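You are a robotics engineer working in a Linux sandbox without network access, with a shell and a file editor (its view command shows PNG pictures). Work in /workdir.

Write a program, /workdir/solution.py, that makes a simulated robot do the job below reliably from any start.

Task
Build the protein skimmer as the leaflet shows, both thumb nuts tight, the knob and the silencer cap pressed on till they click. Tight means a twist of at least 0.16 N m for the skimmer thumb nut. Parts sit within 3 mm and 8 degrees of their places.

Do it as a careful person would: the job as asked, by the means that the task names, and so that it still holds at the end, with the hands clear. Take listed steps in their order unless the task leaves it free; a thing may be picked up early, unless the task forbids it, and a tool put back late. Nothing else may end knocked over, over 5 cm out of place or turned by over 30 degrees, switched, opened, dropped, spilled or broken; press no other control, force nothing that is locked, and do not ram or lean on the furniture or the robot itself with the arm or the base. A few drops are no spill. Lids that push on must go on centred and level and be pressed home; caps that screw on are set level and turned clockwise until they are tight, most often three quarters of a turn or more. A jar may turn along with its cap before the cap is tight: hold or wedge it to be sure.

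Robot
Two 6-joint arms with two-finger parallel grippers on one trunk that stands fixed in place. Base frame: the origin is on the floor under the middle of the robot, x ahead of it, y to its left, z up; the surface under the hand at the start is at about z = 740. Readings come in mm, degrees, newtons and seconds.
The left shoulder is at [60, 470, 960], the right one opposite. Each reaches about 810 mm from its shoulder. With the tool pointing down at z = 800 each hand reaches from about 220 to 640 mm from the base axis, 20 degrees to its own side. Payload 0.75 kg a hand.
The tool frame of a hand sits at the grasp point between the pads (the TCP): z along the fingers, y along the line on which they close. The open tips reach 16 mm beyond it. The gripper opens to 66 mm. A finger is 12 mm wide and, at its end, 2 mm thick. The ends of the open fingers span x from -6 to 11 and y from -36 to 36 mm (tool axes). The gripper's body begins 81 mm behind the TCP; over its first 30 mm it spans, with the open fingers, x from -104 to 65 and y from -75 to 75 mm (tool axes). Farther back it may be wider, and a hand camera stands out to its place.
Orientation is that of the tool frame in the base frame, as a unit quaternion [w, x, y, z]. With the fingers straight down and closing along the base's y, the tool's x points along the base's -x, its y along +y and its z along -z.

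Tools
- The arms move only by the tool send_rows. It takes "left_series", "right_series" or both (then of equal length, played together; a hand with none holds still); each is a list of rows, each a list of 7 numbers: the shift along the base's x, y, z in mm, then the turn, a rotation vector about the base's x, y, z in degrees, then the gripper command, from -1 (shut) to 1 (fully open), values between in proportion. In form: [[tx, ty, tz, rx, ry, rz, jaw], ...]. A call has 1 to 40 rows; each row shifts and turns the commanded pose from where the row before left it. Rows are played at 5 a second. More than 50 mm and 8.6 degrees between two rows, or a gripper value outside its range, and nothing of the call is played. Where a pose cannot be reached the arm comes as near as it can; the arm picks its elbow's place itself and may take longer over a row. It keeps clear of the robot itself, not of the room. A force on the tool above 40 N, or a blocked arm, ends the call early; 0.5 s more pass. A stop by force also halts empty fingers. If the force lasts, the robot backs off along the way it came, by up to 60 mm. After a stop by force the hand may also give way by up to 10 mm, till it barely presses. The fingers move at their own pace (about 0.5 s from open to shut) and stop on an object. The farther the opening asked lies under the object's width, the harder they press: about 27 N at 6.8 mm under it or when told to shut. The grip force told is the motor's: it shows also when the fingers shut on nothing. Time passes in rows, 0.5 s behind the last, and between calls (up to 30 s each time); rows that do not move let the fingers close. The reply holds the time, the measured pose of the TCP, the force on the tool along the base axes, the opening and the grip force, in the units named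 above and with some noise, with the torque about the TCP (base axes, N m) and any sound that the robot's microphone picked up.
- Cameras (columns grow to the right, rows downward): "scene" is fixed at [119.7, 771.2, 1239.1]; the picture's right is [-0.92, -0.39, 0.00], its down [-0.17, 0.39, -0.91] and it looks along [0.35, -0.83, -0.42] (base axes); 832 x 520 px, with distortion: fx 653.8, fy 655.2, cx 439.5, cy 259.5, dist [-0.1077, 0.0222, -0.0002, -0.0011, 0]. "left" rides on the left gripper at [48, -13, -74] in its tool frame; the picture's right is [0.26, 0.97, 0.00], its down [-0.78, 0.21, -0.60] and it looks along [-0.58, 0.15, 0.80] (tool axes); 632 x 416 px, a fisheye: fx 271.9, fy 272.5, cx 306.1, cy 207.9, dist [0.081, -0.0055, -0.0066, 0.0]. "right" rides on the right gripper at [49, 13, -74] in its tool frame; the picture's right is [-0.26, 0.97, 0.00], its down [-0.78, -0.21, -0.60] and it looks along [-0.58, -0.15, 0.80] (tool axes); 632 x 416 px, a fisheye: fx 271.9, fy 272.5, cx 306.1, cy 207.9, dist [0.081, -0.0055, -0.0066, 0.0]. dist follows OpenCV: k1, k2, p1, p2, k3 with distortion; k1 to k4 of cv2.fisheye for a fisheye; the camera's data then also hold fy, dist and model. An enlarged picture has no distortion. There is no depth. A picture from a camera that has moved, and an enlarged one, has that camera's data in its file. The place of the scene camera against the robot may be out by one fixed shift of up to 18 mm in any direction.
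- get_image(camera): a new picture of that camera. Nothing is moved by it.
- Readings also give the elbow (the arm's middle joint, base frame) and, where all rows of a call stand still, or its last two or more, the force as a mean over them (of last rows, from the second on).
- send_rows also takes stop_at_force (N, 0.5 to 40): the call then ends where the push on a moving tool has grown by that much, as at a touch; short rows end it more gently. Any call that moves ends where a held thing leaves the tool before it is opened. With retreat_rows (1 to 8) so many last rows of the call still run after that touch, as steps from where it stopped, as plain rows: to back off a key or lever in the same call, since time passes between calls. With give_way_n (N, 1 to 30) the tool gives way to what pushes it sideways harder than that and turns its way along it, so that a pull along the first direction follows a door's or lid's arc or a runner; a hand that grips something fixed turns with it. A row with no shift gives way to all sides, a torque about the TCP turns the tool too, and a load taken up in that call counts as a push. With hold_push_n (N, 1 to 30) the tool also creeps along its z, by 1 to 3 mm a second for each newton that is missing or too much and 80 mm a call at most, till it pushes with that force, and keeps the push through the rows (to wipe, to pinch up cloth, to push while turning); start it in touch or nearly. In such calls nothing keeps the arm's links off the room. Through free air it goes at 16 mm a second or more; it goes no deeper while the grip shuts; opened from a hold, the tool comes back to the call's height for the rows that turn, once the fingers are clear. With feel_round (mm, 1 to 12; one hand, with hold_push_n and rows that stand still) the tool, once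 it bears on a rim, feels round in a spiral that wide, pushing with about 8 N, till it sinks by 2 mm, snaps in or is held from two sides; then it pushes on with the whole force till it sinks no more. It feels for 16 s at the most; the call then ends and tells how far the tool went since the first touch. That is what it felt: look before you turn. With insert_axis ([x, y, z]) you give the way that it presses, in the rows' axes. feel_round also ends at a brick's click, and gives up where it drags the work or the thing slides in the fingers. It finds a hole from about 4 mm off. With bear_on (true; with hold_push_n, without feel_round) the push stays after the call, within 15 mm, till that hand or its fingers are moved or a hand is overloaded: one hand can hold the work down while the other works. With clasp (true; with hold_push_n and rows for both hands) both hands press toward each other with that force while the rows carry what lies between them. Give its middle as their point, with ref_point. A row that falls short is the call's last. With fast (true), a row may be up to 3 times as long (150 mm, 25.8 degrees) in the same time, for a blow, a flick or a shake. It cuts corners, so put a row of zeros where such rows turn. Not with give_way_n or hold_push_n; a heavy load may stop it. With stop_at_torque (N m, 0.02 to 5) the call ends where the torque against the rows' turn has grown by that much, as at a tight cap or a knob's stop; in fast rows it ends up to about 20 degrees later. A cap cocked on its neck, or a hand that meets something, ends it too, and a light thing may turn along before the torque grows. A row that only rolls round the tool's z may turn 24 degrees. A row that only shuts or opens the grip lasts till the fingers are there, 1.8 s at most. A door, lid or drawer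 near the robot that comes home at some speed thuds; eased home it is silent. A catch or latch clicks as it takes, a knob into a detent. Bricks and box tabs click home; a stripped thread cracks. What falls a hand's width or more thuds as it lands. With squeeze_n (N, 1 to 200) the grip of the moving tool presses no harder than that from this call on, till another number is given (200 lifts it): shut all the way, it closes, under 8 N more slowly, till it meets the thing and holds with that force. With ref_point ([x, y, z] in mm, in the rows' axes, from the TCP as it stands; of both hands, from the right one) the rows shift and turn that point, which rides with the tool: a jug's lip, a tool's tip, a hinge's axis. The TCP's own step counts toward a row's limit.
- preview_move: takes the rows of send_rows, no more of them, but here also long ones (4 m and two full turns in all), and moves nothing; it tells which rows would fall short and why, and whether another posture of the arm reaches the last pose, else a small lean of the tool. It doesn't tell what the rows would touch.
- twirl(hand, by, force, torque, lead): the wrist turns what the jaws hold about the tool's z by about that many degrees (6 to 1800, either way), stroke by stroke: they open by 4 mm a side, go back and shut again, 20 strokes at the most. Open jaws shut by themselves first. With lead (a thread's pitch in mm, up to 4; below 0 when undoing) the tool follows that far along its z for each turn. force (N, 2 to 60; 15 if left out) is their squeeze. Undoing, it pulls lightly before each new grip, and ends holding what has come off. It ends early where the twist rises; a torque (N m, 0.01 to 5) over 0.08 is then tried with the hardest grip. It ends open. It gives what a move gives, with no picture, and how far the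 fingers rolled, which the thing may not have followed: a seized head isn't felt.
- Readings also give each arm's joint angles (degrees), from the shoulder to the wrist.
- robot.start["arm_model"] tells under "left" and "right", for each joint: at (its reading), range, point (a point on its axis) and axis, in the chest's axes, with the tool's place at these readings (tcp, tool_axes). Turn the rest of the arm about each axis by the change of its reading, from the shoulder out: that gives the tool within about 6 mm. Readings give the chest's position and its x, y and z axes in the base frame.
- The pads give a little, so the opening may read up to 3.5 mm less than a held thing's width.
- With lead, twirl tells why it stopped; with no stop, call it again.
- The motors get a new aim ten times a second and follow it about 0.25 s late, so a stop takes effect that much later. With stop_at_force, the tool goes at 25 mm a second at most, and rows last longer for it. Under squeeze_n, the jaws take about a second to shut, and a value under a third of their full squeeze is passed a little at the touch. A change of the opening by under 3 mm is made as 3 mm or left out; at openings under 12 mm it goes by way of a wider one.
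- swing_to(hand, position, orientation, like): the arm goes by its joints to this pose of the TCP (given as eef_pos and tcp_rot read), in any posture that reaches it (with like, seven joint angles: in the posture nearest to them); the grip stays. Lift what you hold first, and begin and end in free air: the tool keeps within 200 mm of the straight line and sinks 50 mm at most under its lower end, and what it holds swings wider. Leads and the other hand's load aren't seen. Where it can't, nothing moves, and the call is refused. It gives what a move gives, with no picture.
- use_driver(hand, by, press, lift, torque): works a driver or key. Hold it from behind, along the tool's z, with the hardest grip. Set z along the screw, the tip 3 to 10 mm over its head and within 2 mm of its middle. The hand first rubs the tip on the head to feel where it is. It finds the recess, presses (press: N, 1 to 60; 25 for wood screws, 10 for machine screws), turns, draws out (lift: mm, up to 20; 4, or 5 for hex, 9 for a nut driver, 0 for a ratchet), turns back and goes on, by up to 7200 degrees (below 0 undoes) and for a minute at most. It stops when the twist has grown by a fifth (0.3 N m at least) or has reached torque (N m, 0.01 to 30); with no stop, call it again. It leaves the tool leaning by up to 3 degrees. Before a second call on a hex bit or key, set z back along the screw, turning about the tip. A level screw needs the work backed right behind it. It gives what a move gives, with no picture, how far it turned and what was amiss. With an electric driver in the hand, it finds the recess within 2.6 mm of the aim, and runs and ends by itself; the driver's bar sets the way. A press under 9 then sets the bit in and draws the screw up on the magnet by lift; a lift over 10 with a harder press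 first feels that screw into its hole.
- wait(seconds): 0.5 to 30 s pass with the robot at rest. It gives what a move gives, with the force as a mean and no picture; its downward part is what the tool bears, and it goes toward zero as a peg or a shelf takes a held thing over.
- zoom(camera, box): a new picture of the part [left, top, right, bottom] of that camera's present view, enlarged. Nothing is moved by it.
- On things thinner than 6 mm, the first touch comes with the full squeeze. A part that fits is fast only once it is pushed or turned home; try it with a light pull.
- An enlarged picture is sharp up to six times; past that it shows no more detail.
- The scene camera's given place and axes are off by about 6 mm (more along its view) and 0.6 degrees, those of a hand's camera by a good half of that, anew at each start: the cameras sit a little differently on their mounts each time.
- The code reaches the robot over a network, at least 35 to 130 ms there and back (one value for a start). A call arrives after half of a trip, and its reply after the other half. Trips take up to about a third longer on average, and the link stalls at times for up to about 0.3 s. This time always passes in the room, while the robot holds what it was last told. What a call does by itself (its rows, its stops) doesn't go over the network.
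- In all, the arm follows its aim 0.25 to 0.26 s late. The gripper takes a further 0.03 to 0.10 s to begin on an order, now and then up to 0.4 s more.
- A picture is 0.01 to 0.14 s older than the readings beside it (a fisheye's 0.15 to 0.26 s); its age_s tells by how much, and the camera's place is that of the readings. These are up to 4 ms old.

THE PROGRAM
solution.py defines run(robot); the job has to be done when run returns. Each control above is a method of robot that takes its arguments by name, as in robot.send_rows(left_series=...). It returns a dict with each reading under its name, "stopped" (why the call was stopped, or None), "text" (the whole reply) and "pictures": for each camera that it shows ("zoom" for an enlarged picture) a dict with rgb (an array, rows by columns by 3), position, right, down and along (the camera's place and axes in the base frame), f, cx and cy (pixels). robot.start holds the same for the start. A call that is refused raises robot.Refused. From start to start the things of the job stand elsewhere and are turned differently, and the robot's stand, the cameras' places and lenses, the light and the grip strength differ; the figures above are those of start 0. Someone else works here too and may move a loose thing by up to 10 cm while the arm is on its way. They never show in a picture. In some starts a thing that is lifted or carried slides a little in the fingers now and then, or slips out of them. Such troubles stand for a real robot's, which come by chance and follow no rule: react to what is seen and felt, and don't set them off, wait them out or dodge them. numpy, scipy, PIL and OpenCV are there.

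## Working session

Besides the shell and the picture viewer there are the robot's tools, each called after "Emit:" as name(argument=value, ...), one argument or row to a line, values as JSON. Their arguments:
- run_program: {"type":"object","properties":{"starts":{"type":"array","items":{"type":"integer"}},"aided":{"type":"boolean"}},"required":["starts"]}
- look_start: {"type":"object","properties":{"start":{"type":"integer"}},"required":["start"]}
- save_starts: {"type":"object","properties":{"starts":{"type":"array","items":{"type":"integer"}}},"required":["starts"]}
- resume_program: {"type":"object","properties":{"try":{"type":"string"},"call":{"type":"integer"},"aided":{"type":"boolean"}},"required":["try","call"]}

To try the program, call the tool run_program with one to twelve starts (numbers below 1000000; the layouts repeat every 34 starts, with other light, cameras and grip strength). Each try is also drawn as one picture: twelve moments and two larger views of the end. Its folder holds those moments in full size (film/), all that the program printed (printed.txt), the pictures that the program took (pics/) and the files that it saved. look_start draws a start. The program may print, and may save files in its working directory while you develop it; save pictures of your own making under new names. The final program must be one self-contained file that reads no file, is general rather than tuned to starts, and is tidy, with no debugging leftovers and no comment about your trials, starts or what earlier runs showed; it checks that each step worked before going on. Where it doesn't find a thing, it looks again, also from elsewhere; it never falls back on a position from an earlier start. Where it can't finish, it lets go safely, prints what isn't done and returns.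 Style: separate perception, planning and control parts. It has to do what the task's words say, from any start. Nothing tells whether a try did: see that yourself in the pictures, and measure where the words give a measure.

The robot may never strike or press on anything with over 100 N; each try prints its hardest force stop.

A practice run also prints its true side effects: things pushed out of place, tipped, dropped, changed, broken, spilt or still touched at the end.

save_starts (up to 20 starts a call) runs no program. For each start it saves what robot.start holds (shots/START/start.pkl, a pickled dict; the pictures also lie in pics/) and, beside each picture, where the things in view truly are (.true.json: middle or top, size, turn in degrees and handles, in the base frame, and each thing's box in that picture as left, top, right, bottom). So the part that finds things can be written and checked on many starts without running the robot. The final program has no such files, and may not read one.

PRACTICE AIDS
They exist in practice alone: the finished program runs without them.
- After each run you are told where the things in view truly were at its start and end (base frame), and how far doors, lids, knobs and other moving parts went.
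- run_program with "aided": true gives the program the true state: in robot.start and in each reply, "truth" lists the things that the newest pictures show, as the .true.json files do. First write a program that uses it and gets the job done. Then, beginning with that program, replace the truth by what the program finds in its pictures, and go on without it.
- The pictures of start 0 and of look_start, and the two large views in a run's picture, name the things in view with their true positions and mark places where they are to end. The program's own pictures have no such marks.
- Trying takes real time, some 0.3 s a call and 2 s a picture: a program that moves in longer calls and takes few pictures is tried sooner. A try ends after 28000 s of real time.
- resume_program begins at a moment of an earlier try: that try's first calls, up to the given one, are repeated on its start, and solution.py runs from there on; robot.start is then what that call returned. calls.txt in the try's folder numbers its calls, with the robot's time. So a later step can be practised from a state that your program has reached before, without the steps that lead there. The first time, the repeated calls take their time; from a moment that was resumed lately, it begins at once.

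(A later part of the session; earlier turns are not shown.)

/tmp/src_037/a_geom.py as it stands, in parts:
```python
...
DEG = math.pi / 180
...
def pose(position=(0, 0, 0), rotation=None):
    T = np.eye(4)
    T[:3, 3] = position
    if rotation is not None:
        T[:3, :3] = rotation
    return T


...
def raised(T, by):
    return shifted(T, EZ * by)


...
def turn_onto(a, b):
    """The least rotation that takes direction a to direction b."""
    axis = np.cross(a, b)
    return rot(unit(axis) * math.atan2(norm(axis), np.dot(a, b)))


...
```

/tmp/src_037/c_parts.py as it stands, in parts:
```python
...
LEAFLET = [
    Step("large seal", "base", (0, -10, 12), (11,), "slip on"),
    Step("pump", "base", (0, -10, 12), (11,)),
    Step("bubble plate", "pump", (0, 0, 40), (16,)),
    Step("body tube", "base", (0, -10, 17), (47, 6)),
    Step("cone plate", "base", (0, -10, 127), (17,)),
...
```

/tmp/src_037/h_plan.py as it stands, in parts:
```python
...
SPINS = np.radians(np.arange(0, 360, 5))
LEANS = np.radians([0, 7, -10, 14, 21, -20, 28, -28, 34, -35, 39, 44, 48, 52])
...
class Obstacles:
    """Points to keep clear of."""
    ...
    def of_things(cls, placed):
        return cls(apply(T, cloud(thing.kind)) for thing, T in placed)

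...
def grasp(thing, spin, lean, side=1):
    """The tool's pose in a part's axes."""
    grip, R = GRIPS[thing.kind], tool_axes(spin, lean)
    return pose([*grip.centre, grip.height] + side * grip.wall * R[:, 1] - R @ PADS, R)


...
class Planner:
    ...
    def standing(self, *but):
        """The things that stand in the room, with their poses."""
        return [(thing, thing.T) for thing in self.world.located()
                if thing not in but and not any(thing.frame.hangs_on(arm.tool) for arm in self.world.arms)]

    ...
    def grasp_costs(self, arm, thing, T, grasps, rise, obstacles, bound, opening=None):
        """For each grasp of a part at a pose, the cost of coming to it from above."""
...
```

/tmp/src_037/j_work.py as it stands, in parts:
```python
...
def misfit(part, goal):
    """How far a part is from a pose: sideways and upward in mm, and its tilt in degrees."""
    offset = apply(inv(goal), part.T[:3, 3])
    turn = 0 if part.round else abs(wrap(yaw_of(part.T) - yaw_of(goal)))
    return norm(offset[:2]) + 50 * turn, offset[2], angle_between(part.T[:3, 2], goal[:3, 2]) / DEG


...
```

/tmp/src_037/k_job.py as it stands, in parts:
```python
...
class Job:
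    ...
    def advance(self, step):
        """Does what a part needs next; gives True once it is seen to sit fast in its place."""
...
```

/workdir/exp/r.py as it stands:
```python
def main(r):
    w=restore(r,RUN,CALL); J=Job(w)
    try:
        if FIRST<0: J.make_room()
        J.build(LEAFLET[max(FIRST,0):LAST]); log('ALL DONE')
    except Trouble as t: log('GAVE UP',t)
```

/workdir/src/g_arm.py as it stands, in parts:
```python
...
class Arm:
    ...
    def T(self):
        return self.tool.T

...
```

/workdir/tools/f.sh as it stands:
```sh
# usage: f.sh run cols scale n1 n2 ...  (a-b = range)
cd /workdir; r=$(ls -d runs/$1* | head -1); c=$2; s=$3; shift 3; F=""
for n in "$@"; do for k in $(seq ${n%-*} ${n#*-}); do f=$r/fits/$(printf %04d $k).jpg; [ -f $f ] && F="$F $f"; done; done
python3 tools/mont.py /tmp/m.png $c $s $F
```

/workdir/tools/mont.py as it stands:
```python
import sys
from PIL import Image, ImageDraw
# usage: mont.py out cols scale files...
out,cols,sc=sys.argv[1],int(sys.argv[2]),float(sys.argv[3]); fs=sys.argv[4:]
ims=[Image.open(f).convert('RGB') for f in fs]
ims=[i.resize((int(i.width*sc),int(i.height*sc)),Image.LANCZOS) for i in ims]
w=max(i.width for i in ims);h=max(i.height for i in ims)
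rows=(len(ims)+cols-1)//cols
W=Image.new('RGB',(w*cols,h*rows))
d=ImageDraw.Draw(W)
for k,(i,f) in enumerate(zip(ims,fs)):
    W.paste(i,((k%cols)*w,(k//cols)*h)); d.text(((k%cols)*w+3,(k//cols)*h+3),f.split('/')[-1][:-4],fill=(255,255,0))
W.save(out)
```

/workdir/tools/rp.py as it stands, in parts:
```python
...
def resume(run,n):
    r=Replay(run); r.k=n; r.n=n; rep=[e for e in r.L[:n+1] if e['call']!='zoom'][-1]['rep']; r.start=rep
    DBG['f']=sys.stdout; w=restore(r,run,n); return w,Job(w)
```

Emit:
run_program(
  starts=[102,105,106,108,109,113,114,115,117,118,104,116],
  aided=true,
)

```text
start 102: the program ran to its end; ended at 603 s after 338 calls; force stops 0; side effects: none; picture: runs/038_start102/film.png
truly, at the start (base frame, mm): skimmer base middle [492.0, -105.0, 812.0], turned -7.0 degrees; large seal middle [345.0, 172.0, 759.0], turned -68.0 degrees; skimmer pump middle [518.0, 64.0, 768.0], turned -173.0 degrees; bubble plate middle [331.0, -136.0, 746.0], turned -123.0 degrees; body tube middle [400.0, 340.0, 795.0], turned 173.0 degrees; cone plate middle [554.0, 265.0, 765.0], turned -27.0 degrees; outlet pipe middle [648.0, -250.0, 823.0], turned -93.0 degrees; air pipe middle [646.0, -300.0, 820.0], turned -93.0 degrees; air silencer middle [535.0, -296.0, 758.0], turned -121.0 degrees; silencer foam middle [534.0, -372.0, 756.0], turned -167.0 degrees; neck tube middle [427.0, -430.0, 772.0], turned -23.0 degrees; small seal middle [376.0, 98.0, 759.0], turned -68.0 degrees; collection cup middle [356.0, -437.0, 770.0], turned 93.0 degrees; cup lid middle [434.0, -343.0, 753.0], turned 103.0 degrees; skimmer thumb nut middle [451.0, 13.0, 748.0], turned -155.0 degrees; skimmer thumb nut middle [295.0, -250.0,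 748.0], turned -5.0 degrees
truly, at the end (base frame, mm): skimmer base middle [322.0, -60.0, 812.0], turned -90.0 degrees; large seal middle [308.0, -60.0, 762.0], turned -99.0 degrees; skimmer pump middle [518.0, 64.0, 768.0], turned -173.0 degrees; bubble plate middle [449.0, -239.0, 746.0], turned -143.0 degrees; body tube middle [400.0, 340.0, 795.0], turned 173.0 degrees; cone plate middle [554.0, 265.0, 765.0], turned -27.0 degrees; outlet pipe middle [648.0, -250.0, 823.0], turned -93.0 degrees; air pipe middle [646.0, -300.0, 820.0], turned -93.0 degrees; air silencer middle [535.0, -296.0, 758.0], turned -121.0 degrees; silencer foam middle [534.0, -372.0, 756.0], turned -167.0 degrees; neck tube middle [427.0, -430.0, 772.0], turned -23.0 degrees; small seal middle [376.0, 98.0, 759.0], turned -68.0 degrees; collection cup middle [356.0, -437.0, 770.0], turned 93.0 degrees; cup lid middle [434.0, -343.0, 753.0], turned 103.0 degrees; skimmer thumb nut middle [451.0, 13.0, 748.0], turned -155.0 degrees; skimmer thumb nut middle [295.0, -250.0, 748.0], turned -5.0 degrees
no hand can straighten the large seal; looking again
no hand can straighten the large seal; looking again
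no hand can straighten the large seal; looking again
no hand can straighten the large seal; looking again
no hand can straighten the large seal; looking again
no hand can straighten the large seal; looking again
no hand can straighten the large seal; looking again
no hand can straighten the large seal; looking again
no hand can straighten the large seal; looking again
no hand can straighten the large seal; looking again
no hand can straighten the large seal; looking again
Giving up: the large seal could not be put in its place
Not done: large seal, pump, bubble plate, body tube, cone plate, first nut, second nut, air pipe, outlet pipe, silencer, knob, foam, silencer cap, neck tube, small seal, collection cup, cup lid

start 105: the program ran to its end; ended at 1697 s after 1154 calls; force stops 0; side effects: none; picture: runs/038_start105/film.png
truly, at the start (base frame, mm): skimmer base middle [405.0, 3.0, 812.0], turned -170.0 degrees; large seal middle [278.0, 281.0, 759.0], turned -80.0 degrees; skimmer pump middle [330.0, -128.0, 768.0], turned -18.0 degrees; bubble plate middle [416.0, 174.0, 746.0], turned 84.0 degrees; body tube middle [558.0, 72.0, 795.0], turned 22.0 degrees; cone plate middle [585.0, 306.0, 765.0], turned 169.0 degrees; outlet pipe middle [556.0, -178.0, 823.0], turned -96.0 degrees; air pipe middle [550.0, -228.0, 820.0], turned -96.0 degrees; air silencer middle [461.0, -208.0, 758.0], turned 146.0 degrees; silencer foam middle [487.0, -105.0, 756.0], turned 20.0 degrees; neck tube middle [632.0, -297.0, 772.0], turned -82.0 degrees; small seal middle [292.0, 203.0, 759.0], turned -80.0 degrees; collection cup middle [392.0, -288.0, 770.0], turned -70.0 degrees; cup lid middle [301.0, -297.0, 753.0], turned -97.0 degrees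; skimmer thumb nut middle [474.0, 114.0, 748.0], turned 1.0 degrees; skimmer thumb nut middle [408.0, -136.0, 748.0], turned -145.0 degrees
truly, at the end (base frame, mm): skimmer base middle [293.0, -3.0, 812.0], turned 92.0 degrees; large seal middle [303.0, -2.0, 754.0], turned -47.0 degrees; skimmer pump middle [303.0, -2.0, 780.0], turned -7.0 degrees; bubble plate middle [302.0, -3.0, 798.0], turned 61.0 degrees; body tube middle [304.0, -3.0, 812.0], turned 2.0 degrees; cone plate middle [291.0, -4.0, 892.0], turned 92.0 degrees; outlet pipe middle [255.0, 42.0, 827.0], turned -55.0 degrees; air pipe middle [260.0, -51.0, 825.0], turned -10.0 degrees; air silencer middle [260.0, -53.0, 903.0], turned 172.0 degrees; neck tube middle [305.0, -4.0, 935.0], turned -29.0 degrees; small seal middle [305.0, -4.0, 920.0], turned -165.0 degrees; collection cup middle [305.0, -4.0, 952.0], turned -42.0 degrees; cup lid middle [305.0, -4.0, 989.0], turned -164.0 degrees; skimmer thumb nut middle [301.0, 63.0, 884.0], turned 9.0 degrees; skimmer thumb nut middle [305.0, -68.0, 884.0], turned -166.0 degrees; level knob middle [255.0, 42.0, 899.0], turned -68.0 degrees
the silencer cap is not where it was; looking again
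The skimmer is built.

start 106: the program ran to its end; ended at 1753 s after 1275 calls; force stops 1, the hardest at 40 N; side effects: none; picture: runs/038_start106/film.png
truly, at the start (base frame, mm): skimmer base middle [593.0, 61.0, 812.0], turned 92.0 degrees; large seal middle [323.0, 344.0, 759.0], turned -97.0 degrees; skimmer pump middle [504.0, 401.0, 768.0], turned 90.0 degrees; bubble plate middle [416.0, 470.0, 746.0], turned -135.0 degrees; body tube middle [418.0, 144.0, 795.0], turned 92.0 degrees; cone plate middle [554.0, 273.0, 765.0], turned 15.0 degrees; outlet pipe middle [574.0, -106.0, 823.0], turned -116.0 degrees; air pipe middle [552.0, -150.0, 820.0], turned -116.0 degrees; air silencer middle [333.0, -314.0, 758.0], turned -175.0 degrees; silencer foam middle [402.0, 50.0, 756.0], turned 96.0 degrees; neck tube middle [337.0, -44.0, 772.0], turned 142.0 degrees; small seal middle [312.0, 265.0, 759.0], turned -97.0 degrees; collection cup middle [432.0, -242.0, 770.0], turned -98.0 degrees; cup lid middle [315.0, -237.0, 753.0], turned -51.0 degrees; skimmer thumb nut middle [398.0, 363.0, 748.0], turned 2.0 degrees; skimmer thumb nut middle [305.0, 189.0, 748.0], turned -110.0 degrees
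truly, at the end (base frame, mm): skimmer base middle [317.0, 3.0, 812.0], turned 89.0 degrees; large seal middle [327.0, 3.0, 754.0], turned -51.0 degrees; skimmer pump middle [326.0, 3.0, 780.0], turned 30.0 degrees; bubble plate middle [326.0, 3.0, 798.0], turned 164.0 degrees; body tube middle [327.0, 2.0, 812.0], turned 126.0 degrees; cone plate middle [314.0, 3.0, 892.0], turned 89.0 degrees; outlet pipe middle [282.0, 49.0, 827.0], turned -96.0 degrees; air pipe middle [281.0, -43.0, 825.0], turned -66.0 degrees; air silencer middle [281.0, -44.0, 903.0], turned -147.0 degrees; silencer foam middle [282.0, -45.0, 917.0], turned 103.0 degrees; neck tube middle [327.0, 2.0, 935.0], turned 145.0 degrees; small seal middle [327.0, 3.0, 920.0], turned -21.0 degrees; collection cup middle [327.0, 2.0, 952.0], turned -99.0 degrees; cup lid middle [327.0, 1.0, 989.0], turned -102.0 degrees; skimmer thumb nut middle [328.0, 69.0, 884.0], turned -6.0 degrees; skimmer thumb nut middle [326.0, -63.0, 884.0], turned -156.0 degrees
stopped in row 5 (left hand): the force on the tool passed its limit at 40 N (the readings are from after the stop); the commanded pose is now the measured one; looking again
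The skimmer is built.

start 108: the program ran to its end; ended at 1735 s after 1293 calls; force stops 0; side effects: none; picture: runs/038_start108/film.png
truly, at the start (base frame, mm): skimmer base middle [372.0, -61.0, 812.0], turned -68.0 degrees; large seal middle [354.0, 299.0, 759.0], turned -96.0 degrees; skimmer pump middle [317.0, 420.0, 768.0], turned -59.0 degrees; bubble plate middle [525.0, 90.0, 746.0], turned -126.0 degrees; body tube middle [490.0, 464.0, 795.0], turned 129.0 degrees; cone plate middle [497.0, 286.0, 765.0], turned -1.0 degrees; outlet pipe middle [576.0, -150.0, 823.0], turned -94.0 degrees; air pipe middle [573.0, -200.0, 820.0], turned -94.0 degrees; air silencer middle [306.0, -300.0, 758.0], turned 125.0 degrees; silencer foam middle [319.0, -203.0, 756.0], turned 174.0 degrees; neck tube middle [498.0, -85.0, 772.0], turned -25.0 degrees; small seal middle [345.0, 220.0, 759.0], turned -96.0 degrees; collection cup middle [676.0, -315.0, 770.0], turned -58.0 degrees; cup lid middle [396.0, -238.0, 753.0], turned 63.0 degrees; skimmer thumb nut middle [587.0, 14.0, 748.0], turned 19.0 degrees; skimmer thumb nut middle [324.0, 88.0, 748.0], turned 56.0 degrees
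truly, at the end (base frame, mm): skimmer base middle [313.0, -5.0, 812.0], turned -90.0 degrees; large seal middle [303.0, -5.0, 754.0], turned -50.0 degrees; skimmer pump middle [302.0, -5.0, 780.0], turned 141.0 degrees; bubble plate middle [302.0, -5.0, 798.0], turned -146.0 degrees; body tube middle [303.0, -5.0, 812.0], turned 63.0 degrees; cone plate middle [316.0, -5.0, 892.0], turned -90.0 degrees; outlet pipe middle [349.0, -51.0, 827.0], turned -61.0 degrees; air pipe middle [349.0, 41.0, 825.0], turned -49.0 degrees; air silencer middle [350.0, 40.0, 903.0], turned 66.0 degrees; silencer foam middle [349.0, 41.0, 917.0], turned -115.0 degrees; neck tube middle [302.0, -5.0, 935.0], turned -3.0 degrees; small seal middle [302.0, -5.0, 920.0], turned 172.0 degrees; collection cup middle [302.0, -6.0, 952.0], turned -13.0 degrees; cup lid middle [302.0, -6.0, 989.0], turned 114.0 degrees; skimmer thumb nut middle [303.0, -71.0, 884.0], turned 145.0 degrees; skimmer thumb nut middle [303.0, 61.0, 884.0], turned 69.0 degrees
The skimmer is built.

start 109: the program ran to its end; ended at 1778 s after 1234 calls; force stops 0; side effects: none; picture: runs/038_start109/film.png
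truly, at the start (base frame, mm): skimmer base middle [451.0, 8.0, 812.0], turned -97.0 degrees; large seal middle [325.0, 286.0, 759.0], turned -88.0 degrees; skimmer pump middle [410.0, 181.0, 768.0], turned 5.0 degrees; bubble plate middle [331.0, 86.0, 746.0], turned 104.0 degrees; body tube middle [443.0, 426.0, 795.0], turned 170.0 degrees; cone plate middle [549.0, 246.0, 765.0], turned 117.0 degrees; outlet pipe middle [594.0, -172.0, 823.0], turned -97.0 degrees; air pipe middle [588.0, -222.0, 820.0], turned -97.0 degrees; air silencer middle [656.0, -123.0, 758.0], turned -104.0 degrees; silencer foam middle [314.0, -184.0, 756.0], turned -159.0 degrees; neck tube middle [572.0, -53.0, 772.0], turned 89.0 degrees; small seal middle [327.0, 207.0, 759.0], turned -88.0 degrees; collection cup middle [526.0, -409.0, 770.0], turned 95.0 degrees; cup lid middle [585.0, 44.0, 753.0], turned -107.0 degrees; skimmer thumb nut middle [347.0, -23.0, 748.0], turned -11.0 degrees; skimmer thumb nut middle [453.0, -287.0, 748.0], turned -24.0 degrees
truly, at the end (base frame, mm): skimmer base middle [338.0, 0.0, 812.0], turned -90.0 degrees; large seal middle [327.0, 0.0, 754.0], turned -51.0 degrees; skimmer pump middle [328.0, 0.0, 780.0], turned -25.0 degrees; bubble plate middle [327.0, 0.0, 798.0], turned 100.0 degrees; body tube middle [328.0, 1.0, 812.0], turned 165.0 degrees; cone plate middle [341.0, 0.0, 892.0], turned -90.0 degrees; outlet pipe middle [373.0, -46.0, 827.0], turned -71.0 degrees; air pipe middle [374.0, 46.0, 825.0], turned -61.0 degrees; air silencer middle [373.0, 45.0, 903.0], turned -73.0 degrees; silencer foam middle [372.0, 45.0, 917.0], turned 122.0 degrees; neck tube middle [328.0, 1.0, 935.0], turned 109.0 degrees; small seal middle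 [327.0, 1.0, 920.0], turned -23.0 degrees; collection cup middle [328.0, 1.0, 952.0], turned 146.0 degrees; cup lid middle [327.0, 1.0, 989.0], turned -129.0 degrees; skimmer thumb nut middle [328.0, 66.0, 884.0], turned -117.0 degrees; skimmer thumb nut middle [327.0, -66.0, 884.0], turned -53.0 degrees
the second nut is not where it was; looking again
The skimmer is built.

start 113: the program ran to its end; ended at 1779 s after 1213 calls; force stops 0; side effects: none; picture: runs/038_start113/film.png
truly, at the start (base frame, mm): skimmer base middle [402.0, -51.0, 812.0], turned 89.0 degrees; large seal middle [340.0, 182.0, 759.0], turned -91.0 degrees; skimmer pump middle [426.0, 163.0, 768.0], turned 7.0 degrees; bubble plate middle [582.0, 59.0, 746.0], turned 68.0 degrees; body tube middle [333.0, 357.0, 795.0], turned 63.0 degrees; cone plate middle [615.0, 275.0, 765.0], turned -26.0 degrees; outlet pipe middle [542.0, -196.0, 823.0], turned -89.0 degrees; air pipe middle [543.0, -246.0, 820.0], turned -89.0 degrees; air silencer middle [632.0, -262.0, 758.0], turned -33.0 degrees; silencer foam middle [712.0, -352.0, 756.0], turned 12.0 degrees; neck tube middle [412.0, -182.0, 772.0], turned -68.0 degrees; small seal middle [338.0, 102.0, 759.0], turned -91.0 degrees; collection cup middle [480.0, -395.0, 770.0], turned 13.0 degrees; cup lid middle [544.0, -76.0, 753.0], turned -122.0 degrees; skimmer thumb nut middle [468.0, 104.0, 748.0], turned -131.0 degrees; skimmer thumb nut middle [657.0, -96.0, 748.0], turned -65.0 degrees
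truly, at the end (base frame, mm): skimmer base middle [316.0, -38.0, 812.0], turned -92.0 degrees; large seal middle [307.0, -38.0, 754.0], turned -104.0 degrees; skimmer pump middle [307.0, -37.0, 780.0], turned -29.0 degrees; bubble plate middle [307.0, -37.0, 798.0], turned 77.0 degrees; body tube middle [307.0, -39.0, 812.0], turned 21.0 degrees; cone plate middle [319.0, -38.0, 892.0], turned -92.0 degrees; outlet pipe middle [351.0, -85.0, 827.0], turned -62.0 degrees; air pipe middle [353.0, 7.0, 825.0], turned -69.0 degrees; air silencer middle [353.0, 8.0, 903.0], turned 21.0 degrees; silencer foam middle [352.0, 7.0, 917.0], turned 49.0 degrees; neck tube middle [306.0, -39.0, 935.0], turned -62.0 degrees; small seal middle [306.0, -40.0, 920.0], turned -62.0 degrees; collection cup middle [307.0, -39.0, 952.0], turned 61.0 degrees; cup lid middle [307.0, -39.0, 989.0], turned -111.0 degrees; skimmer thumb nut middle [309.0, 28.0, 884.0], turned -110.0 degrees; skimmer thumb nut middle [304.0, -104.0, 884.0], turned 155.0 degrees
the bubble plate is not where it was; looking again
The skimmer is built.

start 114: the program ran to its end; ended at 1816 s after 1322 calls; force stops 1, the hardest at 40 N; side effects: none; picture: runs/038_start114/film.png
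truly, at the start (base frame, mm): skimmer base middle [469.0, 65.0, 812.0], turned -2.0 degrees; large seal middle [315.0, 354.0, 759.0], turned -95.0 degrees; skimmer pump middle [415.0, 377.0, 768.0], turned -162.0 degrees; bubble plate middle [558.0, 518.0, 746.0], turned -124.0 degrees; body tube middle [414.0, 190.0, 795.0], turned -159.0 degrees; cone plate middle [583.0, 339.0, 765.0], turned -113.0 degrees; outlet pipe middle [592.0, -55.0, 823.0], turned -90.0 degrees; air pipe middle [591.0, -105.0, 820.0], turned -90.0 degrees; air silencer middle [561.0, -189.0, 766.0], turned -179.0 degrees; silencer foam middle [305.0, 40.0, 756.0], turned -39.0 degrees; neck tube middle [517.0, -60.0, 772.0], turned 6.0 degrees; small seal middle [307.0, 275.0, 759.0], turned -95.0 degrees; collection cup middle [479.0, -142.0, 770.0], turned 61.0 degrees; cup lid middle [339.0, -206.0, 753.0], turned 130.0 degrees; skimmer thumb nut middle [397.0, -73.0, 748.0], turned 77.0 degrees; skimmer thumb nut middle [291.0, 94.0, 748.0], turned -117.0 degrees
truly, at the end (base frame, mm): skimmer base middle [367.0, -3.0, 812.0], turned -119.0 degrees; large seal middle [359.0, 3.0, 754.0], turned -74.0 degrees; skimmer pump middle [359.0, 2.0, 780.0], turned 159.0 degrees; bubble plate middle [359.0, 2.0, 798.0], turned 144.0 degrees; body tube middle [359.0, 2.0, 812.0], turned -179.0 degrees; cone plate middle [370.0, -4.0, 892.0], turned -119.0 degrees; outlet pipe middle [376.0, -60.0, 827.0], turned -52.0 degrees; air pipe middle [421.0, 20.0, 824.0], turned -77.0 degrees; air silencer middle [420.0, 20.0, 903.0], turned -164.0 degrees; silencer foam middle [420.0, 21.0, 917.0], turned -126.0 degrees; neck tube middle [358.0, 1.0, 935.0], turned 26.0 degrees; small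 seal middle [358.0, 2.0, 920.0], turned 37.0 degrees; collection cup middle [358.0, 1.0, 952.0], turned 76.0 degrees; cup lid middle [358.0, 1.0, 989.0], turned 85.0 degrees; skimmer thumb nut middle [326.0, -56.0, 884.0], turned 43.0 degrees; skimmer thumb nut middle [391.0, 60.0, 884.0], turned 29.0 degrees
the silencer cap is not where it was; looking again
stopped in row 3 (left hand): the held thing left the tool; the commanded pose is now the measured one; looking again
The skimmer is built.

start 115: the program ran to its end; ended at 1801 s after 1245 calls; force stops 0; side effects: none; picture: runs/038_start115/film.png
truly, at the start (base frame, mm): skimmer base middle [462.0, 39.0, 812.0], turned -100.0 degrees; large seal middle [380.0, 298.0, 759.0], turned -70.0 degrees; skimmer pump middle [555.0, 188.0, 768.0], turned -48.0 degrees; bubble plate middle [623.0, 53.0, 746.0], turned 170.0 degrees; body tube middle [319.0, 55.0, 795.0], turned 123.0 degrees; cone plate middle [582.0, 343.0, 765.0], turned 69.0 degrees; outlet pipe middle [525.0, -216.0, 823.0], turned -68.0 degrees; air pipe middle [544.0, -262.0, 820.0], turned -68.0 degrees; air silencer middle [577.0, -106.0, 758.0], turned 174.0 degrees; silencer foam middle [630.0, -45.0, 756.0], turned -24.0 degrees; neck tube middle [362.0, -283.0, 772.0], turned 35.0 degrees; small seal middle [408.0, 222.0, 759.0], turned -70.0 degrees; collection cup middle [428.0, -259.0, 770.0], turned 6.0 degrees; cup lid middle [345.0, -203.0, 753.0], turned -83.0 degrees; skimmer thumb nut middle [326.0, -69.0, 748.0], turned -23.0 degrees; skimmer thumb nut middle [434.0, -142.0, 748.0], turned -47.0 degrees
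truly, at the end (base frame, mm): skimmer base middle [332.0, 13.0, 812.0], turned -93.0 degrees; large seal middle [321.0, 14.0, 754.0], turned -103.0 degrees; skimmer pump middle [322.0, 14.0, 780.0], turned -95.0 degrees; bubble plate middle [322.0, 14.0, 798.0], turned -142.0 degrees; body tube middle [321.0, 14.0, 812.0], turned 106.0 degrees; cone plate middle [336.0, 13.0, 892.0], turned -93.0 degrees; outlet pipe middle [365.0, -35.0, 827.0], turned -42.0 degrees; air pipe middle [370.0, 57.0, 824.0], turned -19.0 degrees; air silencer middle [370.0, 56.0, 903.0], turned -159.0 degrees; neck tube middle [322.0, 14.0, 935.0], turned 11.0 degrees; small seal middle [322.0, 14.0, 920.0], turned -150.0 degrees; collection cup middle [322.0, 14.0, 952.0], turned 7.0 degrees; cup lid middle [321.0, 14.0, 989.0], turned -132.0 degrees; skimmer thumb nut middle [318.0, -52.0, 884.0], turned -94.0 degrees; skimmer thumb nut middle [325.0, 79.0, 884.0], turned -134.0 degrees; level knob middle [365.0, -35.0, 899.0], turned -112.0 degrees
the first nut is not where it was; looking again
The skimmer is built.

start 117: the program ran to its end; ended at 1748 s after 1221 calls; force stops 0; side effects: none; picture: runs/038_start117/film.png
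truly, at the start (base frame, mm): skimmer base middle [460.0, -82.0, 812.0], turned -92.0 degrees; large seal middle [321.0, 148.0, 759.0], turned -82.0 degrees; skimmer pump middle [430.0, 55.0, 768.0], turned -23.0 degrees; bubble plate middle [422.0, 156.0, 746.0], turned 170.0 degrees; body tube middle [317.0, 283.0, 795.0], turned 34.0 degrees; cone plate middle [550.0, 156.0, 765.0], turned -85.0 degrees; outlet pipe middle [567.0, -284.0, 823.0], turned -81.0 degrees; air pipe middle [575.0, -334.0, 820.0], turned -81.0 degrees; air silencer middle [429.0, -265.0, 758.0], turned -116.0 degrees; silencer foam middle [283.0, -187.0, 756.0], turned 162.0 degrees; neck tube middle [339.0, -74.0, 772.0], turned 154.0 degrees; small seal middle [332.0, 69.0, 759.0], turned -82.0 degrees; collection cup middle [423.0, -484.0, 770.0], turned -135.0 degrees; cup lid middle [364.0, -375.0, 753.0], turned -85.0 degrees; skimmer thumb nut middle [605.0, -121.0, 748.0], turned 97.0 degrees; skimmer thumb nut middle [587.0, -38.0, 748.0], turned -177.0 degrees
truly, at the end (base frame, mm): skimmer base middle [342.0, -57.0, 812.0], turned 178.0 degrees; large seal middle [342.0, -48.0, 754.0], turned 40.0 degrees; skimmer pump middle [341.0, -47.0, 780.0], turned 44.0 degrees; bubble plate middle [341.0, -47.0, 798.0], turned 175.0 degrees; body tube middle [343.0, -48.0, 812.0], turned 43.0 degrees; cone plate middle [342.0, -61.0, 892.0], turned 178.0 degrees; outlet pipe middle [294.0, -92.0, 827.0], turned 19.0 degrees; air pipe middle [387.0, -96.0, 825.0], turned -21.0 degrees; air silencer middle [387.0, -96.0, 903.0], turned -93.0 degrees; silencer foam middle [387.0, -97.0, 917.0], turned 64.0 degrees; neck tube middle [342.0, -49.0, 935.0], turned -169.0 degrees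; small seal middle [341.0, -49.0, 920.0], turned -69.0 degrees; collection cup middle [342.0, -50.0, 952.0], turned -47.0 degrees; cup lid middle [342.0, -49.0, 989.0], turned -125.0 degrees; skimmer thumb nut middle [276.0, -45.0, 884.0], turned 93.0 degrees; skimmer thumb nut middle [408.0, -49.0, 884.0], turned 172.0 degrees
the cone plate is not where it was; looking again
The skimmer is built.

start 118: the program ran to its end; ended at 1716 s after 1240 calls; force stops 2, the hardest at 40 N; side effects: none; picture: runs/038_start118/film.png
truly, at the start (base frame, mm): skimmer base middle [489.0, 31.0, 812.0], turned -179.0 degrees; large seal middle [338.0, 288.0, 759.0], turned -92.0 degrees; skimmer pump middle [491.0, 251.0, 768.0], turned -143.0 degrees; bubble plate middle [442.0, 358.0, 746.0], turned 138.0 degrees; body tube middle [327.0, 65.0, 795.0], turned -158.0 degrees; cone plate middle [593.0, 253.0, 765.0], turned -94.0 degrees; outlet pipe middle [598.0, -182.0, 823.0], turned -90.0 degrees; air pipe middle [598.0, -232.0, 820.0], turned -90.0 degrees; air silencer middle [533.0, -251.0, 758.0], turned 3.0 degrees; silencer foam middle [360.0, -316.0, 756.0], turned 88.0 degrees; neck tube middle [472.0, -293.0, 772.0], turned -46.0 degrees; small seal middle [335.0, 208.0, 759.0], turned -92.0 degrees; collection cup middle [459.0, -213.0, 770.0], turned 14.0 degrees; cup lid middle [365.0, -220.0, 753.0], turned -35.0 degrees; skimmer thumb nut middle [537.0, -70.0, 748.0], turned -34.0 degrees; skimmer thumb nut middle [444.0, 159.0, 748.0], turned -140.0 degrees
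truly, at the end (base frame, mm): skimmer base middle [328.0, -3.0, 812.0], turned -92.0 degrees; large seal middle [318.0, -3.0, 754.0], turned -50.0 degrees; skimmer pump middle [318.0, -3.0, 780.0], turned 171.0 degrees; bubble plate middle [319.0, -4.0, 798.0], turned 92.0 degrees; body tube middle [318.0, -4.0, 812.0], turned -169.0 degrees; cone plate middle [331.0, -3.0, 892.0], turned -92.0 degrees; outlet pipe middle [363.0, -51.0, 827.0], turned -62.0 degrees; air pipe middle [366.0, 41.0, 825.0], turned -55.0 degrees; air silencer middle [366.0, 41.0, 903.0], turned 51.0 degrees; silencer foam middle [366.0, 41.0, 917.0], turned 36.0 degrees; neck tube middle [318.0, -3.0, 935.0], turned -7.0 degrees; small seal middle [317.0, -2.0, 920.0], turned -34.0 degrees; collection cup middle [318.0, -3.0, 952.0], turned 38.0 degrees; cup lid middle [318.0, -3.0, 991.0], turned -46.0 degrees; skimmer thumb nut middle [316.0, -69.0, 884.0], turned -42.0 degrees; skimmer thumb nut middle [320.0, 63.0, 884.0], turned -127.0 degrees
the body tube is not where it was; looking again
The skimmer is built.

start 104: the program ran to its end; ended at 1788 s after 1184 calls; force stops 0; side effects: none; picture: runs/038_start104/film.png
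truly, at the start (base frame, mm): skimmer base middle [423.0, 88.0, 812.0], turned 179.0 degrees; large seal middle [319.0, 308.0, 759.0], turned -77.0 degrees; skimmer pump middle [622.0, 27.0, 768.0], turned 52.0 degrees; bubble plate middle [465.0, 322.0, 746.0], turned 40.0 degrees; body tube middle [624.0, 325.0, 795.0], turned 111.0 degrees; cone plate middle [587.0, 172.0, 765.0], turned -86.0 degrees; outlet pipe middle [581.0, -107.0, 823.0], turned -91.0 degrees; air pipe middle [581.0, -157.0, 820.0], turned -91.0 degrees; air silencer middle [618.0, -306.0, 758.0], turned -5.0 degrees; silencer foam middle [440.0, -79.0, 756.0], turned -165.0 degrees; neck tube middle [489.0, -98.0, 772.0], turned 68.0 degrees; small seal middle [337.0, 230.0, 759.0], turned -77.0 degrees; collection cup middle [495.0, -332.0, 770.0], turned 146.0 degrees; cup lid middle [308.0, -137.0, 753.0], turned 81.0 degrees; skimmer thumb nut middle [542.0, -36.0, 748.0], turned -125.0 degrees; skimmer thumb nut middle [429.0, -214.0, 748.0], turned 154.0 degrees
truly, at the end (base frame, mm): skimmer base middle [321.0, -8.0, 812.0], turned -92.0 degrees; large seal middle [311.0, -7.0, 754.0], turned -49.0 degrees; skimmer pump middle [311.0, -8.0, 780.0], turned -90.0 degrees; bubble plate middle [311.0, -8.0, 798.0], turned -2.0 degrees; body tube middle [311.0, -7.0, 812.0], turned 65.0 degrees; cone plate middle [324.0, -8.0, 892.0], turned -92.0 degrees; outlet pipe middle [356.0, -54.0, 827.0], turned -57.0 degrees; air pipe middle [359.0, 38.0, 824.0], turned -50.0 degrees; air silencer middle [359.0, 39.0, 903.0], turned 39.0 degrees; silencer foam middle [358.0, 39.0, 917.0], turned 80.0 degrees; neck tube middle [311.0, -8.0, 935.0], turned 87.0 degrees; small seal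 middle [311.0, -8.0, 920.0], turned -163.0 degrees; collection cup middle [312.0, -8.0, 952.0], turned -170.0 degrees; cup lid middle [311.0, -8.0, 989.0], turned 85.0 degrees; skimmer thumb nut middle [313.0, 59.0, 884.0], turned 152.0 degrees; skimmer thumb nut middle [309.0, -73.0, 884.0], turned 104.0 degrees
The skimmer is built.

start 116: the program ran to its end; ended at 1781 s after 1223 calls; force stops 0; side effects: none; picture: runs/038_start116/film.png
truly, at the start (base frame, mm): skimmer base middle [450.0, 48.0, 812.0], turned 93.0 degrees; large seal middle [317.0, 287.0, 759.0], turned -79.0 degrees; skimmer pump middle [586.0, -63.0, 768.0], turned -138.0 degrees; bubble plate middle [438.0, 210.0, 746.0], turned 34.0 degrees; body tube middle [440.0, 348.0, 795.0], turned -101.0 degrees; cone plate middle [592.0, 221.0, 765.0], turned -84.0 degrees; outlet pipe middle [568.0, -151.0, 823.0], turned -85.0 degrees; air pipe middle [572.0, -201.0, 820.0], turned -85.0 degrees; air silencer middle [654.0, -233.0, 758.0], turned 118.0 degrees; silencer foam middle [309.0, 138.0, 756.0], turned 102.0 degrees; neck tube middle [449.0, -114.0, 772.0], turned 103.0 degrees; small seal middle [332.0, 208.0, 759.0], turned -79.0 degrees; collection cup middle [367.0, -422.0, 770.0], turned 92.0 degrees; cup lid middle [428.0, -206.0, 753.0], turned -74.0 degrees; skimmer thumb nut middle [595.0, 87.0, 748.0], turned 58.0 degrees; skimmer thumb nut middle [328.0, -208.0, 748.0], turned 173.0 degrees
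truly, at the end (base frame, mm): skimmer base middle [342.0, -2.0, 812.0], turned -63.0 degrees; large seal middle [333.0, -6.0, 754.0], turned -74.0 degrees; skimmer pump middle [333.0, -6.0, 780.0], turned -102.0 degrees; bubble plate middle [332.0, -6.0, 798.0], turned 24.0 degrees; body tube middle [333.0, -7.0, 812.0], turned -145.0 degrees; cone plate middle [345.0, 1.0, 892.0], turned -64.0 degrees; outlet pipe middle [395.0, -26.0, 827.0], turned -57.0 degrees; air pipe middle [354.0, 56.0, 824.0], turned -51.0 degrees; air silencer middle [354.0, 55.0, 903.0], turned 161.0 degrees; silencer foam middle [353.0, 54.0, 917.0], turned 163.0 degrees; neck tube middle [333.0, -6.0, 935.0], turned 81.0 degrees; small seal middle [332.0, -6.0, 920.0], turned 177.0 degrees; collection cup middle [333.0, -6.0, 952.0], turned -152.0 degrees; cup lid middle [333.0, -7.0, 989.0], turned -83.0 degrees; skimmer thumb nut middle [304.0, 53.0, 884.0], turned -56.0 degrees; skimmer thumb nut middle [362.0, -65.0, 884.0], turned 127.0 degrees
The skimmer is built.
```

```bash
cd /workdir; grep -v "   fit\|guess" runs/038_start102/dbg.txt | sed -n 1,90p | cut -c1-200
```

```text
33 45| offsets [-0.03 -0.06  0.05  0.9   1.59  0.84]
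46 68| offsets [ 0.8   0.08  0.04 -2.77  0.42  0.04]
94 116| CHECKPOINT surveyed
94 116| place [320. -60.] -90 from [ 493.89 -105.02] -7
94 116| pick bubble plate right lean 0 cost 0.0
101 141|   at [ 0.43  0.24 -0.65 -0.01 -0.15  0.12]
102 143|   width 45.5
114 154| pick base right lean 0 cost 0.2
121 167|   at [ 0.7  -0.44  0.2  -0.2  -0.03  0.09]
122 168|   width 49.3
131 186| CHECKPOINT 0 large seal
131 186| pick large seal left lean 0 cost 2.0
137 199|   at [-0.55  0.42 -0.17  0.04  0.05 -0.09]
138 199|   width 2.8
147 212|   measured [-2.57 -1.82 21.73] tilt 0.6 F [-1.5  4.3  2.4]
148 214|   aligned [0. 0.] [-0.58  0.13 15.43]
149 215|   landed [-1.38 -0.44  9.71] [-2.8  8.5  3.9]
150 216|   pushed 1 [-0.2  -1.11  8.6 ] [ 0.7 -3.3  7.5]
151 218|   pushed 3 [ 0.32 -1.29  8.45] [-7.3 16.2  8.4]
155 219|   measured [ 0.07 -1.29  8.96] tilt 1.2 F [-7.4 15.7  8.6]
161 223| FITTED large seal [-0.38 -3.79  7.25] tilt 14.5 False
161 223| TROUBLE no hand can straighten the large seal
179 255|   at seat large seal 0.83 [ 3.62  7.57 14.3 ]
179 255| TROUBLE no hand can straighten the large seal
196 291|   at seat large seal 0.82 [ 3.62  7.52 14.4 ]
196 291| TROUBLE no hand can straighten the large seal
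213 327|   at seat large seal 0.84 [ 4.54  6.84 14.34]
213 327| TROUBLE no hand can straighten the large seal
230 362|   at seat large seal 0.74 [ 4.47  6.78 14.52]
230 362| TROUBLE no hand can straighten the large seal
247 398|   at seat large seal 0.68 [ 4.16  7.04 14.49]
247 398| TROUBLE no hand can straighten the large seal
264 436|   at seat large seal 0.83 [ 4.45  6.83 14.39]
264 436| TROUBLE no hand can straighten the large seal
281 473|   at seat large seal 0.73 [ 4.42  6.8  14.47]
281 473| TROUBLE no hand can straighten the large seal
298 510|   at seat large seal 0.73 [ 4.32  6.86 14.49]
298 510| TROUBLE no hand can straighten the large seal
315 547|   at seat large seal 0.75 [ 4.3   6.86 14.48]
315 547| TROUBLE no hand can straighten the large seal
332 584|   at seat large seal 0.75 [ 4.45  6.76 14.46]
332 584| TROUBLE no hand can straighten the large seal
332 584| GAVE UP Giving up: the large seal could not be put in its place
338 603| GAVE UP Not done: large seal, pump, bubble plate, body tube, cone plate, first nut, second nut, air pipe, outlet pipe, silencer, knob, foam, silencer cap, neck tube, small seal, collection cu
```

```bash
cd /workdir; cat tools/rp.py; cat tools/lib.py; cat tools/rs.sh; sh tools/f.sh 038_start102 2 0.7 155 159 160 161
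```

```text
"""replay from a checkpoint offline: from rp import *; w,J=resume(run,n)"""
from lib import *
def resume(run,n):
    r=Replay(run); r.k=n; r.n=n; rep=[e for e in r.L[:n+1] if e['call']!='zoom'][-1]['rep']; r.start=rep
    DBG['f']=sys.stdout; w=restore(r,run,n); return w,Job(w)
import sys,glob,os
sys.path.insert(0,'/workdir/tools')
for _f in sorted(glob.glob('/workdir/src/*.py'))+['/workdir/exp/common.py']:
    exec(compile(open(_f).read(),_f,'exec'))
from plot import panel,grid
def load(run): return pickle.load(open(f'/workdir/runs/{run}/log.pkl','rb'))
def rgb(d): return dict(d,rgb=cv2.imdecode(d['rgb'],1)) if d['rgb'].ndim<3 else d
def sheet(ims,cols,size=None,out='/tmp/m.png'):
    w=size or max(i.shape[1] for i in ims)
    ims=[cv2.resize(i,(w,int(i.shape[0]*w/i.shape[1])),interpolation=cv2.INTER_AREA) for i in ims]
    h=max(i.shape[0] for i in ims)
    grid([np.pad(i,((0,h-i.shape[0]),(0,0),(0,0))) for i in ims],cols,out)

class Replay:
    Refused=RuntimeError
    def __init__(s,run): s.L=load(run); s.start=s.L[0]['rep']; s.k=0
    def __getattr__(s,name):
        def f(**kw):
            s.k+=1; e=s.L[s.k]; assert e['call']==name,(s.k,name,e['call']); return dict(e['rep'],pictures={c:rgb(p) for c,p in e['rep']['pictures'].items()})
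        return f
def views(run,name,lo=0,hi=1e9):
    L={e['n']:e for e in load(run)}; V=[]
    for v in pickle.load(open(f'/workdir/runs/{run}/fits.pkl','rb')):
        if v['name']==name and lo<=v['n']<=hi:
            v['pic']=Picture(rgb(L[v['n']]['rep']['pictures']['zoom']),v['table']); v['others']=[(SHAPES[s] if isinstance(s,str) else [Block(m,c) for m,c in s],T,True) for s,T in v['others']]; V.append(v)
    return V
# usage: rs.sh RUN CALL FIRST LAST
cd /workdir; echo "RUN,CALL,FIRST,LAST='$1',$2,$3,$4" > /tmp/args.py; sh tools/mk.sh /tmp/args.py exp/r.py
```

View /tmp/m.png

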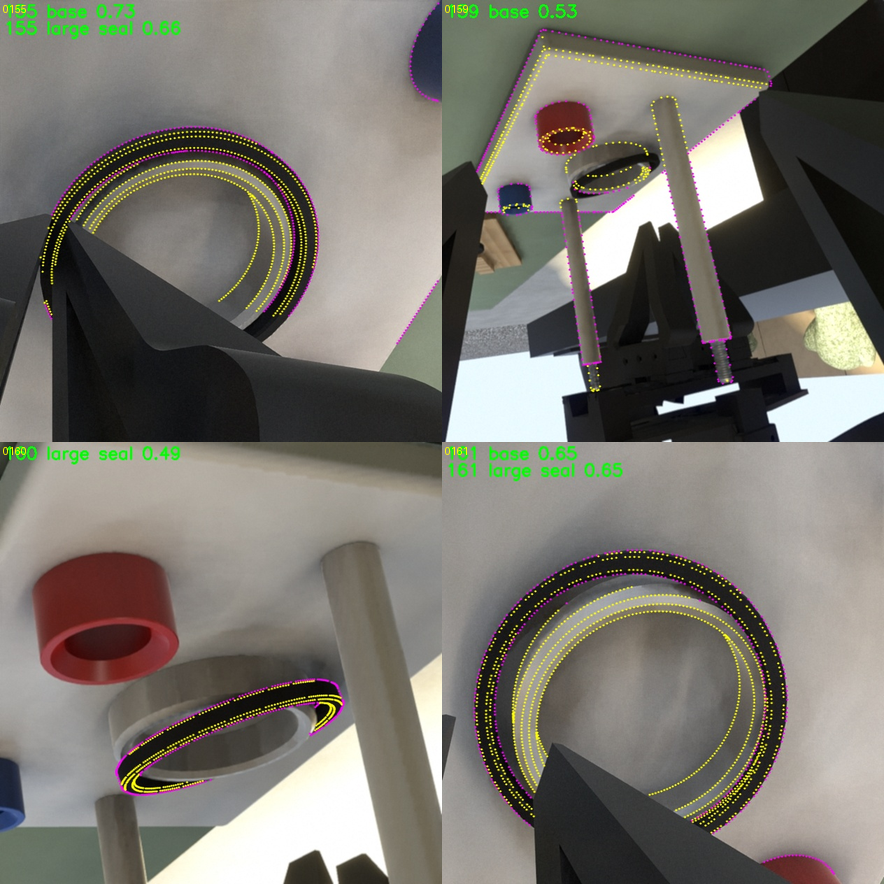

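```bash
cd /workdir; cat > /tmp/a.py <<'E'
import sys; sys.path.insert(0,'/workdir/tools')
from rp import *
w,J=resume('038_start102',131)
step=LEAFLET[0]
J.planner.reserved=[(w.things['base'],w.things['base'].T)]
J.advance(step)
part,host=w.things[step.part],w.things[step.host]
print(w.arms[0].robot.k, misfit(part,host.T@pose(step.seat)), part.T.round(2))
goal = raised(host.T @ pose(step.seat), step.gates[0] -1.5); goal=pose(goal[:3, 3], turn_onto(part.T[:3, 2], goal[:3, 2]) @ part.T[:3, :3])
obs=Obstacles.of_things(J.planner.standing(part))
for arm in w.arms:
  for lean in LEANS[:9]:
    for side in (1,-1):
        gs=[grasp(part,s,lean,side) for s in SPINS]
        a=J.planner.grasp_costs(arm,part,part.T,gs,25,obs,np.full(72,1e9))
        b=J.planner.grasp_costs(arm,part,goal,gs,0,obs,np.full(72,1e9))
        f=lambda c:''.join('.' if np.isinf(v) else str(min(9,int(v))) for v in c)
        if np.isfinite(a).any() or np.isfinite(b).any(): print(arm.side[0],'%3.0f'%(lean/DEG),'%2d'%side,f(a),f(b))
E
python3 /tmp/a.py 2>&1 | tail -50
```

```text
131 0| pick large seal left lean 0 cost 2.0
131 0|   at [-0.55  0.42 -0.17  0.04  0.04 -0.09]
131 0|   width 2.8
131 0|   measured [-2.57 -1.82 21.73] tilt 0.6 F [-1.5  4.3  2.4]
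131 0|   aligned [0. 0.] [-0.58  0.13 15.43]
131 0|   landed [-1.38 -0.44  9.71] [-2.8  8.5  3.9]
131 0|   pushed 1 [-0.2 -1.1  8.6] [ 0.7 -3.3  7.5]
131 0|   pushed 3 [ 0.32 -1.29  8.45] [-7.3 16.2  8.4]
131 0|   measured [ 0.07 -1.28  8.95] tilt 1.1 F [-7.4 15.7  8.6]
131 0| FITTED large seal [-0.39 -3.78  7.25] tilt 14.5 False
161 (3.802399268706506, np.float64(7.251676275245131), 14.525178936049812) [[ -0.01   0.97  -0.25 309.38]
 [ -1.     0.     0.05 -60.04]
 [  0.05   0.25   0.97 759.26]
 [  0.     0.     0.     1.  ]]
l   0  1 ........................................................................ ........112.................................233.........................
l   0 -1 ........................................................................ ......................................................................1.
l   7 -1 ........................................................................ ......................................................................22
l -10  1 ......212............................................................... .................................................2......................
l  14  1 ........................................................................ ......................22......3...................................2.....
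l  14 -1 ............................................3........................... ......2......22.........................................................
l  21  1 ........................................................................ .....................222................................................
l  21 -1 ........................................................................ ...............2........................................................
l  28  1 ........................................................................ ...................2...2................................................
r   0  1 ........................................................................ ..2...................................1.................................
r   0 -1 ........................................................................ ..........................211.................................22........
r   7  1 ........................................................................ .22..................................22.................................
r -10 -1 ........................................................................ .......................2...................................2............
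r  14  1 ........................................................................ ......................22......2...........................23............
r  14 -1 ...........................................11........................... ......2......22...........................2......22.....................
r  21  1 ........................................................................ .....................2...................................323............
r  21 -1 ..............................................2......................... .............222.................................222....................
r -20 -1 ........................................................................ .....................222................................................
r  28  1 ........................................................................ .......................................................32.33............
r  28 -1 ........................................................................ .............2...3...............................22.23..................
r -28 -1 ........................................................................ ...................22.22................................................
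r  34  1 ........................................................................ ......................................................2.3..3............
r  34 -1 ........................................................................ .................................................2..2.2.................
```

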